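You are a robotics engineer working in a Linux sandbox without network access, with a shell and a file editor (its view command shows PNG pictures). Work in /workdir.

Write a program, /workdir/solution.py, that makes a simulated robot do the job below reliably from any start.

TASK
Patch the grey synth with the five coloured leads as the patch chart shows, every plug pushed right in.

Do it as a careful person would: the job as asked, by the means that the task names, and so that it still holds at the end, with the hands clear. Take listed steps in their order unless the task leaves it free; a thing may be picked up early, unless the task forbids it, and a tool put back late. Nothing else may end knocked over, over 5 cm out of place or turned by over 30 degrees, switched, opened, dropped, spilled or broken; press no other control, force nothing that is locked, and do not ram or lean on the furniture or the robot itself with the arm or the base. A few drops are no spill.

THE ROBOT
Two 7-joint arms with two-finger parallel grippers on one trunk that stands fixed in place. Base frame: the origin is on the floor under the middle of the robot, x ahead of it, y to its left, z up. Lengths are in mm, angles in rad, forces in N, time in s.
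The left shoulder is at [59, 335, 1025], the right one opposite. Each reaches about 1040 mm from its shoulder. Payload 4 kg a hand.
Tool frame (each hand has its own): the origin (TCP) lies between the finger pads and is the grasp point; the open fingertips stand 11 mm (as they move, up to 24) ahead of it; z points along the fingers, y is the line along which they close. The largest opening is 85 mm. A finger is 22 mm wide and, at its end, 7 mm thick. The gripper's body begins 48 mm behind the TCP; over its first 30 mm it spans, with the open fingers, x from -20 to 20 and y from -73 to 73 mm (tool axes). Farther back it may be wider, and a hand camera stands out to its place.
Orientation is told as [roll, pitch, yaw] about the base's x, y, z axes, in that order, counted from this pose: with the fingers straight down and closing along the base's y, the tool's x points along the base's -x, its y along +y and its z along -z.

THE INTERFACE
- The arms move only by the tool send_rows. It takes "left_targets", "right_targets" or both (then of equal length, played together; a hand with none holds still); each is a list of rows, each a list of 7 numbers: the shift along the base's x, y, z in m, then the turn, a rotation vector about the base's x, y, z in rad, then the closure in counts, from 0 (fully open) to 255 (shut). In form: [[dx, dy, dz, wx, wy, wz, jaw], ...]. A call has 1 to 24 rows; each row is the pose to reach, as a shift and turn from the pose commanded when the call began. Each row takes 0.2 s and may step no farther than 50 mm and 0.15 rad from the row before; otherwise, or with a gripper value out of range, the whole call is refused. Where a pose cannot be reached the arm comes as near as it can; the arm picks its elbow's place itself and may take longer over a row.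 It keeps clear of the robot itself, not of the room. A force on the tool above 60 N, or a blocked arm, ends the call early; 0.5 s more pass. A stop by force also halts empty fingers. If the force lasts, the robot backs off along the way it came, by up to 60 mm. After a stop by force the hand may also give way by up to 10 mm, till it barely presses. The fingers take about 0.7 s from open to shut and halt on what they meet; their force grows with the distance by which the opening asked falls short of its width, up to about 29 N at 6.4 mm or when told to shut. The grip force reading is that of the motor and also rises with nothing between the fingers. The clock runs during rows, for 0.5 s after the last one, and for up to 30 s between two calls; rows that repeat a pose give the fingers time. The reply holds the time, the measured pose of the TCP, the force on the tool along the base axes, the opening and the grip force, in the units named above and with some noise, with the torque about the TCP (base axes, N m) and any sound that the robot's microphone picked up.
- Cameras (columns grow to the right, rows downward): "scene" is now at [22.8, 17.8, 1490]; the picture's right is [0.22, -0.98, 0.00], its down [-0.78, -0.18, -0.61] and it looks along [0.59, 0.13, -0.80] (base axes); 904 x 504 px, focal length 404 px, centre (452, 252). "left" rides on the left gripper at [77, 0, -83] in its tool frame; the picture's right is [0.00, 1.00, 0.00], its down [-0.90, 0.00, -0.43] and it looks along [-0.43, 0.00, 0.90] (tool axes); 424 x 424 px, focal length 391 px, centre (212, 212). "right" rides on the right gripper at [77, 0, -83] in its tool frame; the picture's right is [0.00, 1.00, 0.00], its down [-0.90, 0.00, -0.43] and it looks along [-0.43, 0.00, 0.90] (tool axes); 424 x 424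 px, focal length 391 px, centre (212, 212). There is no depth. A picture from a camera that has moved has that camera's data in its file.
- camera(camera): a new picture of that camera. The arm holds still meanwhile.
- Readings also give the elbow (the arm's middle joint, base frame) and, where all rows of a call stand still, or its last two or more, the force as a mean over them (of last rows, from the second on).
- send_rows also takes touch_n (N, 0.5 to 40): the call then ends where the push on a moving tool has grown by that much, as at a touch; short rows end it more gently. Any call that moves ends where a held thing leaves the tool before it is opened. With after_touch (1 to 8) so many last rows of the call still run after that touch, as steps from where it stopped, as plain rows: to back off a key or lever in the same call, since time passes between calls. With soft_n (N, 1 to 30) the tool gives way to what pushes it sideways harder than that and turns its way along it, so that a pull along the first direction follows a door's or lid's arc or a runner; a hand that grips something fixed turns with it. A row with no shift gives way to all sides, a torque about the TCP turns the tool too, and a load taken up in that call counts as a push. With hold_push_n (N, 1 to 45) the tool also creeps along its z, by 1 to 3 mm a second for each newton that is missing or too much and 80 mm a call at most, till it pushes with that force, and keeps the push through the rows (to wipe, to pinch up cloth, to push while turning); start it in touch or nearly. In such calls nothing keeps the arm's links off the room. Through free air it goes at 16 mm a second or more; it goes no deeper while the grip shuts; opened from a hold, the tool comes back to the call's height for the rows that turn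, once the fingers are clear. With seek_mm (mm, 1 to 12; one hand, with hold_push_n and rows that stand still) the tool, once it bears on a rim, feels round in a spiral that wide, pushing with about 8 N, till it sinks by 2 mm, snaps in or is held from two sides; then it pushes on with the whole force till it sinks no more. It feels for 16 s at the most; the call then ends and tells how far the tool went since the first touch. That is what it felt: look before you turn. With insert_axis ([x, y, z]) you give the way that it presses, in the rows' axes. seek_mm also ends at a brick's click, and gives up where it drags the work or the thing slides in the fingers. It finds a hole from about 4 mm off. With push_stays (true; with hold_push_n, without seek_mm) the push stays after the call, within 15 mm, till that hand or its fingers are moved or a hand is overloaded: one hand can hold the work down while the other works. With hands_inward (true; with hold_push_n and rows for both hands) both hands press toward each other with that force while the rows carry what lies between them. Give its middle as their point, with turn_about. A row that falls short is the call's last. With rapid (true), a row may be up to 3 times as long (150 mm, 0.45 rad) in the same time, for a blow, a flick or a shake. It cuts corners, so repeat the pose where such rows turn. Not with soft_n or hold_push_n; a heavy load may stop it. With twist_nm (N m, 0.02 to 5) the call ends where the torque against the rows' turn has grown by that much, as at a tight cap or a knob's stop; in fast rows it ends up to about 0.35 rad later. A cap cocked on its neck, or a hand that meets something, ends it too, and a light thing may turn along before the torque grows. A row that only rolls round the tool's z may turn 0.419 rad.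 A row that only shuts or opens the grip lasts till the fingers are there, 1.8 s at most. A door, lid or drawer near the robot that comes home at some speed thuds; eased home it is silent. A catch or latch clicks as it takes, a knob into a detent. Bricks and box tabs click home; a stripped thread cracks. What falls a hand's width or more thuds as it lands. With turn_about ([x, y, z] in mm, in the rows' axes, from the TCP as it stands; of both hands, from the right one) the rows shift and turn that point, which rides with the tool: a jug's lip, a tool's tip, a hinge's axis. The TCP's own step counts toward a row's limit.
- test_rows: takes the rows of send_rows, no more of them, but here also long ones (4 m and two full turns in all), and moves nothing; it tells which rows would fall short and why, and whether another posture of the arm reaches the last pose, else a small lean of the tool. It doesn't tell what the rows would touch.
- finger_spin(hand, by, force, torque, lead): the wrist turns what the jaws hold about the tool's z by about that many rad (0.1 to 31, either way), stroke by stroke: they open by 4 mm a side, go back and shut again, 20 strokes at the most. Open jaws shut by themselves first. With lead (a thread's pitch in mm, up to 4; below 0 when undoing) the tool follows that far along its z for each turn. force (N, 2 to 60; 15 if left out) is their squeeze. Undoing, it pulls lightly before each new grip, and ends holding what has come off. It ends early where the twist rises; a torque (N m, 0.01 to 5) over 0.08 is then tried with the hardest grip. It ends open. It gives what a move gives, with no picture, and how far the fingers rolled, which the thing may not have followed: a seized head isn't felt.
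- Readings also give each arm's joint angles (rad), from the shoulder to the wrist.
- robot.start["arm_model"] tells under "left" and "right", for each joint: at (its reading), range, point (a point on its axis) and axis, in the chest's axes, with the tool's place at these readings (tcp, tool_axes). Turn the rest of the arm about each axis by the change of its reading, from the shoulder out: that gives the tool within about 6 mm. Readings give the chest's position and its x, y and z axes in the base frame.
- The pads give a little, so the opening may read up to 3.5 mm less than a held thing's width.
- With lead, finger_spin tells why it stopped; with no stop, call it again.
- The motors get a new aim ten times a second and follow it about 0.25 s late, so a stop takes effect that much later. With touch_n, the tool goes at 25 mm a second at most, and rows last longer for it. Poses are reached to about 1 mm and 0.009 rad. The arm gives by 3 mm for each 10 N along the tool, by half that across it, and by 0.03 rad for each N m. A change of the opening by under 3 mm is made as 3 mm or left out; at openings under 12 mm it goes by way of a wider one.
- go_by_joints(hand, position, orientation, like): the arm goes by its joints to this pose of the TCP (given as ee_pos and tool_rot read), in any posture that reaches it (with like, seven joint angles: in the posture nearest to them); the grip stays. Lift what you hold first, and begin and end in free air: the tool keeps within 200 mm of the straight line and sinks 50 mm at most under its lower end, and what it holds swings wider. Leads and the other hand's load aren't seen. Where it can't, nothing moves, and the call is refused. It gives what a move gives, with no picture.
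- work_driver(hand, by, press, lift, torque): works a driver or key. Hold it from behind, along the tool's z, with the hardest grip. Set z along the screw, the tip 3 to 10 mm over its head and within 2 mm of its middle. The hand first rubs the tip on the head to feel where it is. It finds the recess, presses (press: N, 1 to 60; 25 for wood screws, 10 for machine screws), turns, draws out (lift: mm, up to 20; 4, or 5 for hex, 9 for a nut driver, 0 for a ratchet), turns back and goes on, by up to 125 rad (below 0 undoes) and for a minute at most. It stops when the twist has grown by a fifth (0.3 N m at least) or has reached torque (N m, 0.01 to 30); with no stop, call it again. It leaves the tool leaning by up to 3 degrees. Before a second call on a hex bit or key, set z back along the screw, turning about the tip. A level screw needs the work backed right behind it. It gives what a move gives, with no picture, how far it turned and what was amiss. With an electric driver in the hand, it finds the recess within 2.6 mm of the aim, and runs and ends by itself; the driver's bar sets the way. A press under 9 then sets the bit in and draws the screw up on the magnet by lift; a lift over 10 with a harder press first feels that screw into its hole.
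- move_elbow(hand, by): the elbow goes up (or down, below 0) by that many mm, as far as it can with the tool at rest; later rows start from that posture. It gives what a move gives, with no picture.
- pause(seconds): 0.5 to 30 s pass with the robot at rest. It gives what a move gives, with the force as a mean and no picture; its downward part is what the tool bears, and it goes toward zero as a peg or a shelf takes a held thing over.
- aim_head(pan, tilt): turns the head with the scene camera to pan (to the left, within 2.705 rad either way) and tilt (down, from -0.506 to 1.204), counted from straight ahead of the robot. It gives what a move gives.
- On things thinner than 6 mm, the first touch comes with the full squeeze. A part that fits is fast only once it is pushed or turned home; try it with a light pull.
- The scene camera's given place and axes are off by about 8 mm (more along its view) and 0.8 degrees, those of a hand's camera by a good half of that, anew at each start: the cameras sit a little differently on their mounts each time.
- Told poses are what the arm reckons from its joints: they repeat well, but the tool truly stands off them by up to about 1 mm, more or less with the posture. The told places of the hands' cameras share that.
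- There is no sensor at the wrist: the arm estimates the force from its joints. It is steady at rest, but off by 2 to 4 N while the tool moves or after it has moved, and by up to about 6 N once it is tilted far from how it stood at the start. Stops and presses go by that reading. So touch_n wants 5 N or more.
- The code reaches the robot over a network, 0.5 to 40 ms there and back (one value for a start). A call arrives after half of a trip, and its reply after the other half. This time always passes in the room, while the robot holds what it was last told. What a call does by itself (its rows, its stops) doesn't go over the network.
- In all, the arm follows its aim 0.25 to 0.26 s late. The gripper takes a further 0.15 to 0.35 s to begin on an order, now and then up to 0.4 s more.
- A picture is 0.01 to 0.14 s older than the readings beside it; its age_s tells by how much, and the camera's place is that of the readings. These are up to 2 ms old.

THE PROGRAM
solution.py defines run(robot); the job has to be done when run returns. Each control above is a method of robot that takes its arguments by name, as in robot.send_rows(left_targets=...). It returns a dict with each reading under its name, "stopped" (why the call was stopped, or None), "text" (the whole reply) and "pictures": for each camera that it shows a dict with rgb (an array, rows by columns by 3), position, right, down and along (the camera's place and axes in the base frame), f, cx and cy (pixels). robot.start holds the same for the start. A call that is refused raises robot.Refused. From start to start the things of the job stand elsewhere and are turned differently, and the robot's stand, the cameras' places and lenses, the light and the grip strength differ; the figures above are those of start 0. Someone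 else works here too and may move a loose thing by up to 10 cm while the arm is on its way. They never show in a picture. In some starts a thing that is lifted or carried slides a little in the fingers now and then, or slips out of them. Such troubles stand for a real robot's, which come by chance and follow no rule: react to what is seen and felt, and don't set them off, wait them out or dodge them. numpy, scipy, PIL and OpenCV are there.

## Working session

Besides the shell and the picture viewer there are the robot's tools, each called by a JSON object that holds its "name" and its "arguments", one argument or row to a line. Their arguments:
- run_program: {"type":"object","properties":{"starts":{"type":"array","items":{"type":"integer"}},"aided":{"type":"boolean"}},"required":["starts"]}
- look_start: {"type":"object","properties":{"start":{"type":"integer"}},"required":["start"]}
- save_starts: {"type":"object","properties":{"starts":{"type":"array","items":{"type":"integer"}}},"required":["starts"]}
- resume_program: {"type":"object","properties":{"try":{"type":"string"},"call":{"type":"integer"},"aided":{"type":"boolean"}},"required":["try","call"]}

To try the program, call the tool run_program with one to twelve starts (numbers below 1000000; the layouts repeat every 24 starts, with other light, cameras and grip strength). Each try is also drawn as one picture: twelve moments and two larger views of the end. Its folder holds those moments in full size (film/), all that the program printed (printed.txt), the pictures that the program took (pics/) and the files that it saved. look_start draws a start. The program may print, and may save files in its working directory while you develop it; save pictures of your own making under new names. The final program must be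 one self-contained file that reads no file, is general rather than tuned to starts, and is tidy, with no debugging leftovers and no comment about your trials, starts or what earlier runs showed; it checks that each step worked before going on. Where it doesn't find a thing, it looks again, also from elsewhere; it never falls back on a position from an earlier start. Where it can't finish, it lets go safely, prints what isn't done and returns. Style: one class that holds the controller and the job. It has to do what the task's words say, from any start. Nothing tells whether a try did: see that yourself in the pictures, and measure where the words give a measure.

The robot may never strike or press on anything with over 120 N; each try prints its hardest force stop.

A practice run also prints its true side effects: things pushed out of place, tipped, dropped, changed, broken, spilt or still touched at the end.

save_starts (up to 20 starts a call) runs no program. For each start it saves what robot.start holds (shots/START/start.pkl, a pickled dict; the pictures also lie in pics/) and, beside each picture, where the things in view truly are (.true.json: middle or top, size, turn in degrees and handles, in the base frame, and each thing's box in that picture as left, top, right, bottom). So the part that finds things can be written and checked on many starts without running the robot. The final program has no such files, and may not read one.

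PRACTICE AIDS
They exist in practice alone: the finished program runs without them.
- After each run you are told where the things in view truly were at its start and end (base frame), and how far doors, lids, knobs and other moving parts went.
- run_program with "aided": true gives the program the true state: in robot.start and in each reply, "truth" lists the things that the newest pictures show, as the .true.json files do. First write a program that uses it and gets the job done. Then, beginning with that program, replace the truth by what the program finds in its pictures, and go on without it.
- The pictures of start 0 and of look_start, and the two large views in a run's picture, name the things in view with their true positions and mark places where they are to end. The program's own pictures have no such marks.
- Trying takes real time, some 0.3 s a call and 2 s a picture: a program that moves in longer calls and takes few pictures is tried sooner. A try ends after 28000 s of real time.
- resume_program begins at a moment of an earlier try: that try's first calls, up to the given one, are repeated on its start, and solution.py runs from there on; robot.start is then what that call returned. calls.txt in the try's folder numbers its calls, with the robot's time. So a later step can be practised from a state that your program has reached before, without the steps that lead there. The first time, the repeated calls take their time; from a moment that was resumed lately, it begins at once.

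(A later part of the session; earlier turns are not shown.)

```bash
cd /workdir && ls && wc -l src/*.py && cat src/a_head.py src/b_move.py
```

```text
ba0.py
ba1.py
base.py
e1.py
e2.py
e3.py
ed.py
exp.py
hands.py
lay.py
lg.sh
map999.png
maps.py
maps2.py
mk.sh
mkexp.py
mo.py
mont.py
pics
pushes.py
rec.py
runs
seg.sh
shots
sol_keep.py
solution.py
src
src_016
start0
syn.py
t_ch.py
t_ch0.py
t_col.py
t_drag.py
t_first.py
t_hand.py
t_ik.py
t_ik2.py
t_insp.py
t_map.py
t_plan.py
t_plug.py
t_reach.py
t_reach2.py
t_syn.py
t_touch.py
t_wall.py
t_white.py
trail.py
v
  218 src/a_head.py
   98 src/b_move.py
  198 src/c_see.py
   90 src/d_map.py
  175 src/e_plan.py
  294 src/f_act.py
   46 src/z_dbg.py
 1119 total
"""Patches the synth as its chart shows, one plug at a time, with the left hand.

Lengths are in mm, angles in rad. A hand pose is [x, y, z, yaw, roll, tilt]: the camera side of the
hand faces the heading yaw, the fingers point ahead by tilt, and the hand leans to its right by roll.
Places at the synth are (u, d, h): right of the panel's middle, in front of it and over the table.
"""
from functools import cache
from itertools import permutations
from types import SimpleNamespace

import cv2
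import numpy as np
from scipy import ndimage
from scipy.optimize import least_squares
from scipy.spatial.transform import Rotation

TABLE = 730.0
UP = np.array([0.0, 0.0, 1.0])

# The hand, in its tool frame.
TCP = np.zeros(3)
LENS = np.array([77.0, 0.0, -83.0])
FINGER_REACH, FINGER_HALF_WIDTH = 23.5, 11.0
FINGERTIP = np.array([0.0, 0.0, FINGER_REACH])
OPEN, FOR_PLUG, FOR_CORD, SHUT = 0, 196, 214, 255
# Cross-sections (z, x from, x to, half-width in y) of the nearly shut hand and wrist, and of the camera.
HAND_SECTIONS = ((23, -11, 11, 18), (0, -13, 13, 25), (-26, -16, 16, 41), (-62, -16, 16, 64), (-90, -36, 36, 46),
                 (-140, -42, 42, 42), (-160, -48, 80, 50), (-360, -48, 48, 55))
CAMERA_SECTIONS = ((-72, 55, 102, 24), (-115, 55, 112, 24))
# Ways to take a plug, the best first: the hand's tilt, and how far ahead of the plug's middle the fingers reach.
GRIPS = ((0.26, 9.0), (0.26, 4.0), (0.39, 5.0), (0.52, 6.0))
CORD_GRIPS = ((0.0, 11.0), (0.26, 16.0))
LEAN = np.radians(30)

# The left arm: how near and far its wrist can be from the shoulder, and how far elbow and wrist keep off the wall.
SHOULDER, WRIST = np.array([59.0, 335.0, 1025.0]), np.array([0.0, 0.0, -309.0])
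WRIST_RANGE, WALL_GAPS = (260.0, 712.0), np.array([80.0, 52.0])
HOME, HOME_POSTURE = np.array([520.0, 200.0, 1010.0, 0.0, 0.0, 0.15]), [0.3, 0.3, 0.0, 1.7, 0.0, 1.0, -0.3]

# The synth. Jacks 0 to 6 are the upper row and 7 to 13 the lower one, each from the left.
SYNTH_HALF_WIDTH, SYNTH_DEPTH, SYNTH_HEIGHT = 158.0, 99.0, 100.0
JACKS = np.array([(-123.5 + 38 * k + 19 * row, 0, 72.5 - 35 * row) for row in (0, 1) for k in range(7)])

# The chart draws the panel enlarged on a leaning card, its upper jacks at this height.
CHART_SCALE, CHART_LEAN, CHART_HEIGHT = 1.3, np.radians(30), 125.0

# A plug, along its axis from its middle.
PIN_TIP, BARREL_FRONT, BARREL_BACK, BOOT_END = 27.0, 13.0, -17.0, -27.0
PLUG_RADIUS, PIN_LENGTH = 6.0, PIN_TIP - BARREL_FRONT

# A lead that is held by one plug: the height at which it hangs free, and where the tip of the other one then is.
HANG_HEIGHT, HANG_TILT = 360.0, 0.5
HANGS_BEHIND, HANGS_BELOW = 85.0, 315.0
LEASH = 225.0           # how far from the cord's end at a jack its other end may be laid

CARRY_HEIGHT = 95.0
SNAG_FORCE = 8.0
PUSH_FORCE = 24.0       # more would shift the synth
SAG = 1.2               # how far the pin's tip dips under a light push
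# Where the pin feels for a jack (right, up), and the dips that a plug may have in the fingers.
PROBES = sorted(((1.8 * column, 2.0 * row + column % 2) for column in range(-2, 3) for row in range(-2, 3)),
                key=lambda offset: np.hypot(offset[0], offset[1] - 0.4))[:20]
DIPS = (0.0, 0.1, 0.2, 0.3, -0.1)
ROOM = 18.0             # free space that the fingers need beside a plug's axis
ROUNDS = 45
# Where the table is mapped from: how far to either side, in front of the panel and up.
SURVEYS = ((190, 90, 370), (270, 190, 370), (260, 10, 330), (110, 130, 280))

# Hue, its tolerance and the saturation of the coloured leads.
HUES = {'red': (2, 14, 0.66), 'yellow': (46, 11, 0.72), 'green': (130, 35, 0.44), 'blue': (219, 20, 0.60)}
COLOURS = (*HUES, 'white')


def ahead(yaw):
    return np.array([np.cos(yaw), np.sin(yaw), 0.0])


def hand_axes(yaw, roll, tilt):
    return Rotation.from_euler('ZXY', [yaw, roll, -tilt]).as_matrix() * [1, -1, -1]


def nearest_turn(angle, reference=-0.4):
    """The same direction as angle, within half a turn of reference, by default the way the arm reaches out."""
    return reference + (angle - reference + np.pi) % (2 * np.pi) - np.pi


def tool_frames(poses, point=TCP, step=45.0):
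    """The tool's places and axes, a row apart, that take a point of it through the poses."""
    poses = np.array(poses, float)
    path = [poses[0]]
    for stop in poses[1:]:
        turn = np.abs(stop[3:] - path[-1][3:]).sum()
        way = np.linalg.norm(stop[:3] - path[-1][:3]) + turn * np.linalg.norm(point)
        path += list(np.linspace(path[-1], stop, 2 + int(max(way / step, turn / 0.14)))[1:])
    return [(pose[:3] - hand_axes(*pose[3:]) @ point, hand_axes(*pose[3:])) for pose in path]


def grid(*ranges):
    """All combinations of the given values, one to a row."""
    return np.stack(np.meshgrid(*ranges, indexing='ij'), -1).reshape(-1, len(ranges)).astype(float)


def span(half, step):
    return np.arange(-half, half + step / 2, step)


def placed(points, poses):
    """Points (ahead, left, ...) of a thing at each of its poses (x, y, yaw): poses by points by coordinates."""
    points, poses = np.asarray(points, float), np.atleast_2d(poses)
    cos, sin = np.cos(poses[:, 2:3]), np.sin(poses[:, 2:3])
    result = np.repeat(points[None], len(poses), 0)
    result[..., 0] = poses[:, 0:1] + cos * points[:, 0] - sin * points[:, 1]
    result[..., 1] = poses[:, 1:2] + sin * points[:, 0] + cos * points[:, 1]
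    return result


def relative(points, pose):
    """How far ahead and to the left of a pose (x, y, yaw) the points are."""
    return placed(points[:, :2] - pose[:2], [0, 0, -pose[2]])[0].T


def polyline(*corners, step=4.0):
    return np.concatenate([np.linspace(a, b, 2 + int(np.linalg.norm(np.subtract(b, a)) / step))
                           for a, b in zip(corners, corners[1:])])


def heading(offsets):
    return np.arctan2(offsets[..., 1], offsets[..., 0])


def hand_outline():
    """Points along the edges of the hand, in its tool frame."""
    return np.concatenate([polyline(*[(section[x], y * section[3], section[0]) for section in sections], step=12)
                           for sections in (HAND_SECTIONS, CAMERA_SECTIONS) for x in (1, 2) for y in (-1, 0, 1)])


@cache
def lean_for(jack, filled):
    """The roll with which the hand passes the plugs in the filled jacks round a jack; None if there is none."""
    u, _, h = (JACKS[list(filled - {jack})] - JACKS[jack]).T
    z, _, _, half_width = np.transpose(HAND_SECTIONS)
    for lean in (0, LEAN, -LEAN):
        aside, up = u * np.cos(lean) - h * np.sin(lean), u * np.sin(lean) + h * np.cos(lean)
        if (np.abs(aside) > PLUG_RADIUS + np.interp(up, FINGER_REACH - 2 - z, half_width, left=-np.inf)).all():
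            return lean
    return None


def camera_pose(x, y, z, yaw, tilt):
    """The hand's pose that has its camera at a place."""
    return np.r_[[x, y, z] - hand_axes(yaw, 0, tilt) @ LENS, yaw, 0, tilt]


def table_grasp(pose, tilt, front):
    """The hand's pose with its fingertips just over the table, reaching to front ahead of a pose (x, y, yaw)."""
    low = FINGER_REACH * np.cos(tilt) + FINGER_HALF_WIDTH * np.sin(tilt)
    fore = FINGER_REACH * np.sin(tilt) + FINGER_HALF_WIDTH * np.cos(tilt)
    return np.r_[np.r_[pose[:2], TABLE + low + 0.8] + ahead(pose[2]) * (front - fore), nearest_turn(pose[2]), 0, tilt]


def held(pose, grasp):
    """A plug at a pose (x, y, yaw) on the table as a grasp holds it: its tip in the tool frame and the hand's tilt."""
    tip = np.r_[pose[:2], TABLE + PLUG_RADIUS] + PIN_TIP * ahead(grasp[3])
    return SimpleNamespace(tip=(tip - grasp[:3]) @ hand_axes(*grasp[3:]) * [1, 0, 1], tilt=grasp[5])


def tip_in(grip):
    """Where in the tool frame a grip holds the tip of a plug."""
    return held(np.zeros(3), table_grasp(np.zeros(3), *grip)).tip


def sample(image, pixels):
    """The image's values at pixels (..., column and row); zero outside it."""
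    return ndimage.map_coordinates(image, np.moveaxis(pixels[..., ::-1], -1, 0), order=1)


def tints(rgb):
    """For each coloured lead, how well each pixel fits its colour, from 0 to 1; then hue and saturation."""
    hue, saturation, value = cv2.split(cv2.cvtColor(rgb / np.float32(255), cv2.COLOR_RGB2HSV))
    saturation = saturation * value / (value + 0.05)
    fits = {}
    for colour, (middle, tolerance, full) in HUES.items():
        off = np.abs((hue - middle + 180) % 360 - 180)
        fits[colour] = np.clip((saturation / full - 0.2) / 0.65, 0, 1) * np.clip(3 - 2.5 * off / tolerance, 0, 1)
    return fits, hue, saturation


def bright_strips(light, tinted, known):
    """How much each pixel of a map looks like part of a bright thing that is no wider than a plug, from 0 to 1."""
    light = cv2.GaussianBlur(light, (0, 0), 0.8)
    usual = ndimage.percentile_filter(np.where(known, light, np.median(light[known]))[2::5, 2::5], 70, 11)
    bare = np.where(cv2.dilate(tinted, np.ones((5, 5))) < 0.4, light, cv2.resize(usual, light.shape[::-1]))
    ground = cv2.morphologyEx(np.where(known, bare, np.float32(255)), cv2.MORPH_OPEN,
                              cv2.getStructuringElement(cv2.MORPH_ELLIPSE, (17, 17)))
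    return np.clip((light / (ground + 1) - 1.14) / 0.26, 0, 1)


class Patcher:
    def __init__(self, robot):
        self.robot = robot
        self.state = robot.start
        self.jaw = OPEN
        self.mount = np.zeros(6)      # how the hand camera truly sits: shift and turn in its own axes
        self.panel = None             # x, y and yaw of the foot of the panel's middle
        self.sightings = []           # (view, jack, pixel)
        self.chart = None             # x, y and yaw of the drawing on the chart
        self.patch = {}               # colour: its two jacks
        self.filled = {}              # jack: colour
        self.checked = True           # whether the synth and its plugs are known to be as noted
        self.popped = False           # whether a plug was heard coming out since they were looked at
        self.wall = SHOULDER[1] + 120     # the y of the wall on the left; taken as close till it is seen
        self.edge = None              # the x of the table's front edge
        self.offsets = [SAG / 2 * UP]     # from jacks as seen to where the pin was best aimed
        self.map = None
        self.attempts = []            # (colour, place) of each plug or cord that has been tried for
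        self.setbacks = dict.fromkeys(COLOURS, 0)     # how often each lead had to be laid out or was not found
        self.outline = hand_outline()

    # ------------------------------------------------------------------ moving

    def tool(self, hand='left'):
        """The measured place and axes of a tool."""
        turn = Rotation.from_euler('xyz', self.state[hand + '_tool_rot']).as_matrix()
        return np.array(self.state[hand + '_ee_pos'], float), turn * [-1, 1, -1]

    def pose(self, point=TCP):
        """The left hand's pose, told for a point of its tool frame."""
        place, axes = self.tool()
        yaw, roll, pitch = Rotation.from_matrix(axes * [1, -1, -1]).as_euler('ZXY')
        return np.r_[place + axes @ point, nearest_turn(yaw), roll, -pitch]

    def send(self, rows, **options):
        self.state = self.robot.send_rows(left_targets=[[*map(float, row), self.jaw] for row in rows], **options)
        self.popped |= self.heard('pop')

    def heard(self, sound):
        return any(line.startswith('heard') and sound in line for line in self.state['text'].splitlines())

    def travel(self, *stops, point=TCP, step=45.0, rest=1, **options):
        """Takes a point of the tool through the poses given. Tells whether it arrived."""
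        frames = tool_frames([self.pose(point), *stops], point, step)
        frames += frames[-1:] * rest
        while len(frames) > 1:
            if self.safe_rows(frames[1:21]) < len(frames[1:21]):
                self.state = self.robot.move_elbow(hand='left', by=150)
            (place, axes), *following = frames[:1 + self.safe_rows(frames[1:21])]
            if not following:
                return False
            self.send([np.r_[(p - place) / 1000, Rotation.from_matrix(a @ axes.T).as_rotvec()] for p, a in following],
                      **options)
            if self.state['stopped'] or np.linalg.norm(self.tool()[0] - following[-1][0]) > 12:
                return False
            frames = frames[len(following):]
        miss = self.pose(point) - stops[-1]
        return np.linalg.norm(miss[:3]) < 4 and np.linalg.norm(miss[3:]) < 0.04

    def settle(self, pose, point=TCP):
        """Takes out what little is left between the measured pose and the one wanted. Tells whether it is little."""
        for _ in range(2):
            miss = self.pose(point) - pose
            if np.linalg.norm(miss[:3]) > 3:
                return False
            if np.linalg.norm(miss[:3]) > 0.4 or np.linalg.norm(miss[3:]) > 0.006:
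                self.travel(pose, point=point, step=5)
        return np.linalg.norm((self.pose(point) - pose)[:3]) < 1.5

    def nudge(self, shift, step=2.5, rest=2):
        """Shifts the commanded pose, which differs from the measured one while the hand pushes."""
        count = 1 + int(np.linalg.norm(shift) / step)
        self.send([np.r_[np.asarray(shift) * min(k / count, 1) / 1000, 0, 0, 0] for k in range(1, count + rest + 1)])

    def set_jaw(self, jaw):
        self.jaw = jaw
        self.send([np.zeros(6)] * 2)
        return self.state['left_grip_width']

    def force(self):
        return np.array(self.state['left_wrist_force'], float)

    def arm(self, angles):
        """For these joint angles: the joints' places and axes, and the tool's place and axes."""
        model = self.robot.start['arm_model']['left']
        turn, shift, places, axes = np.transpose(self.state['chest axes']), self.state['chest position'], [], []
        for point, axis, angle in zip(model['point'], model['axis'], angles - model['at']):
            places.append(turn @ point + shift)
            axes.append(turn @ axis)
            turn = Rotation.from_rotvec(axes[-1] * angle).as_matrix() @ turn
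            shift = places[-1] - turn @ point
        return np.array(places), np.array(axes), turn @ model['tcp'] + shift, turn @ np.transpose(model['tool_axes'])

    def safe_rows(self, frames):
        """How many of the tool frames the arm can follow, by the least joint motion, and keep off the wall."""
        angles = np.array(self.state['left_joint angles'], float)
        joints, spins, tcp, tool = self.arm(angles)
        limits = np.maximum(self.wall - WALL_GAPS, joints[[3, 5], 1] + 3)
        for count, (place, axes) in enumerate(frames):
            for _ in range(2):
                effects = np.c_[np.cross(spins, tcp - joints) / 1000, spins]
                miss = np.r_[(place - tcp) / 1000, Rotation.from_matrix(axes @ tool.T).as_rotvec()]
                angles += effects @ np.linalg.solve(effects.T @ effects + 2e-4 * np.eye(6), miss)
                joints, spins, tcp, tool = self.arm(angles)
            if (joints[[3, 5], 1] > limits).any():
                return count
        return len(frames)

    def clear_the_stage(self):
        """Parks the right hand and takes the left one home, where its camera is on the far side."""
        shift = (np.array([380, -400, 1120]) - self.tool('right')[0]) / 1000
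        count = 1 + int(np.linalg.norm(shift) / 0.045)
        self.state = self.robot.send_rows(
            right_targets=[[*map(float, shift * k / count), 0, 0, 0, OPEN] for k in range(1, count + 1)])
        self.travel(np.r_[HOME[:3], self.pose()[3:]])
        turn = Rotation.from_matrix(hand_axes(*HOME[3:]) * [-1, 1, -1]).as_euler('xyz')
        self.state = self.robot.go_by_joints(hand='left', position=HOME[:3].tolist(), orientation=turn.tolist(),
                                             like=HOME_POSTURE)
```

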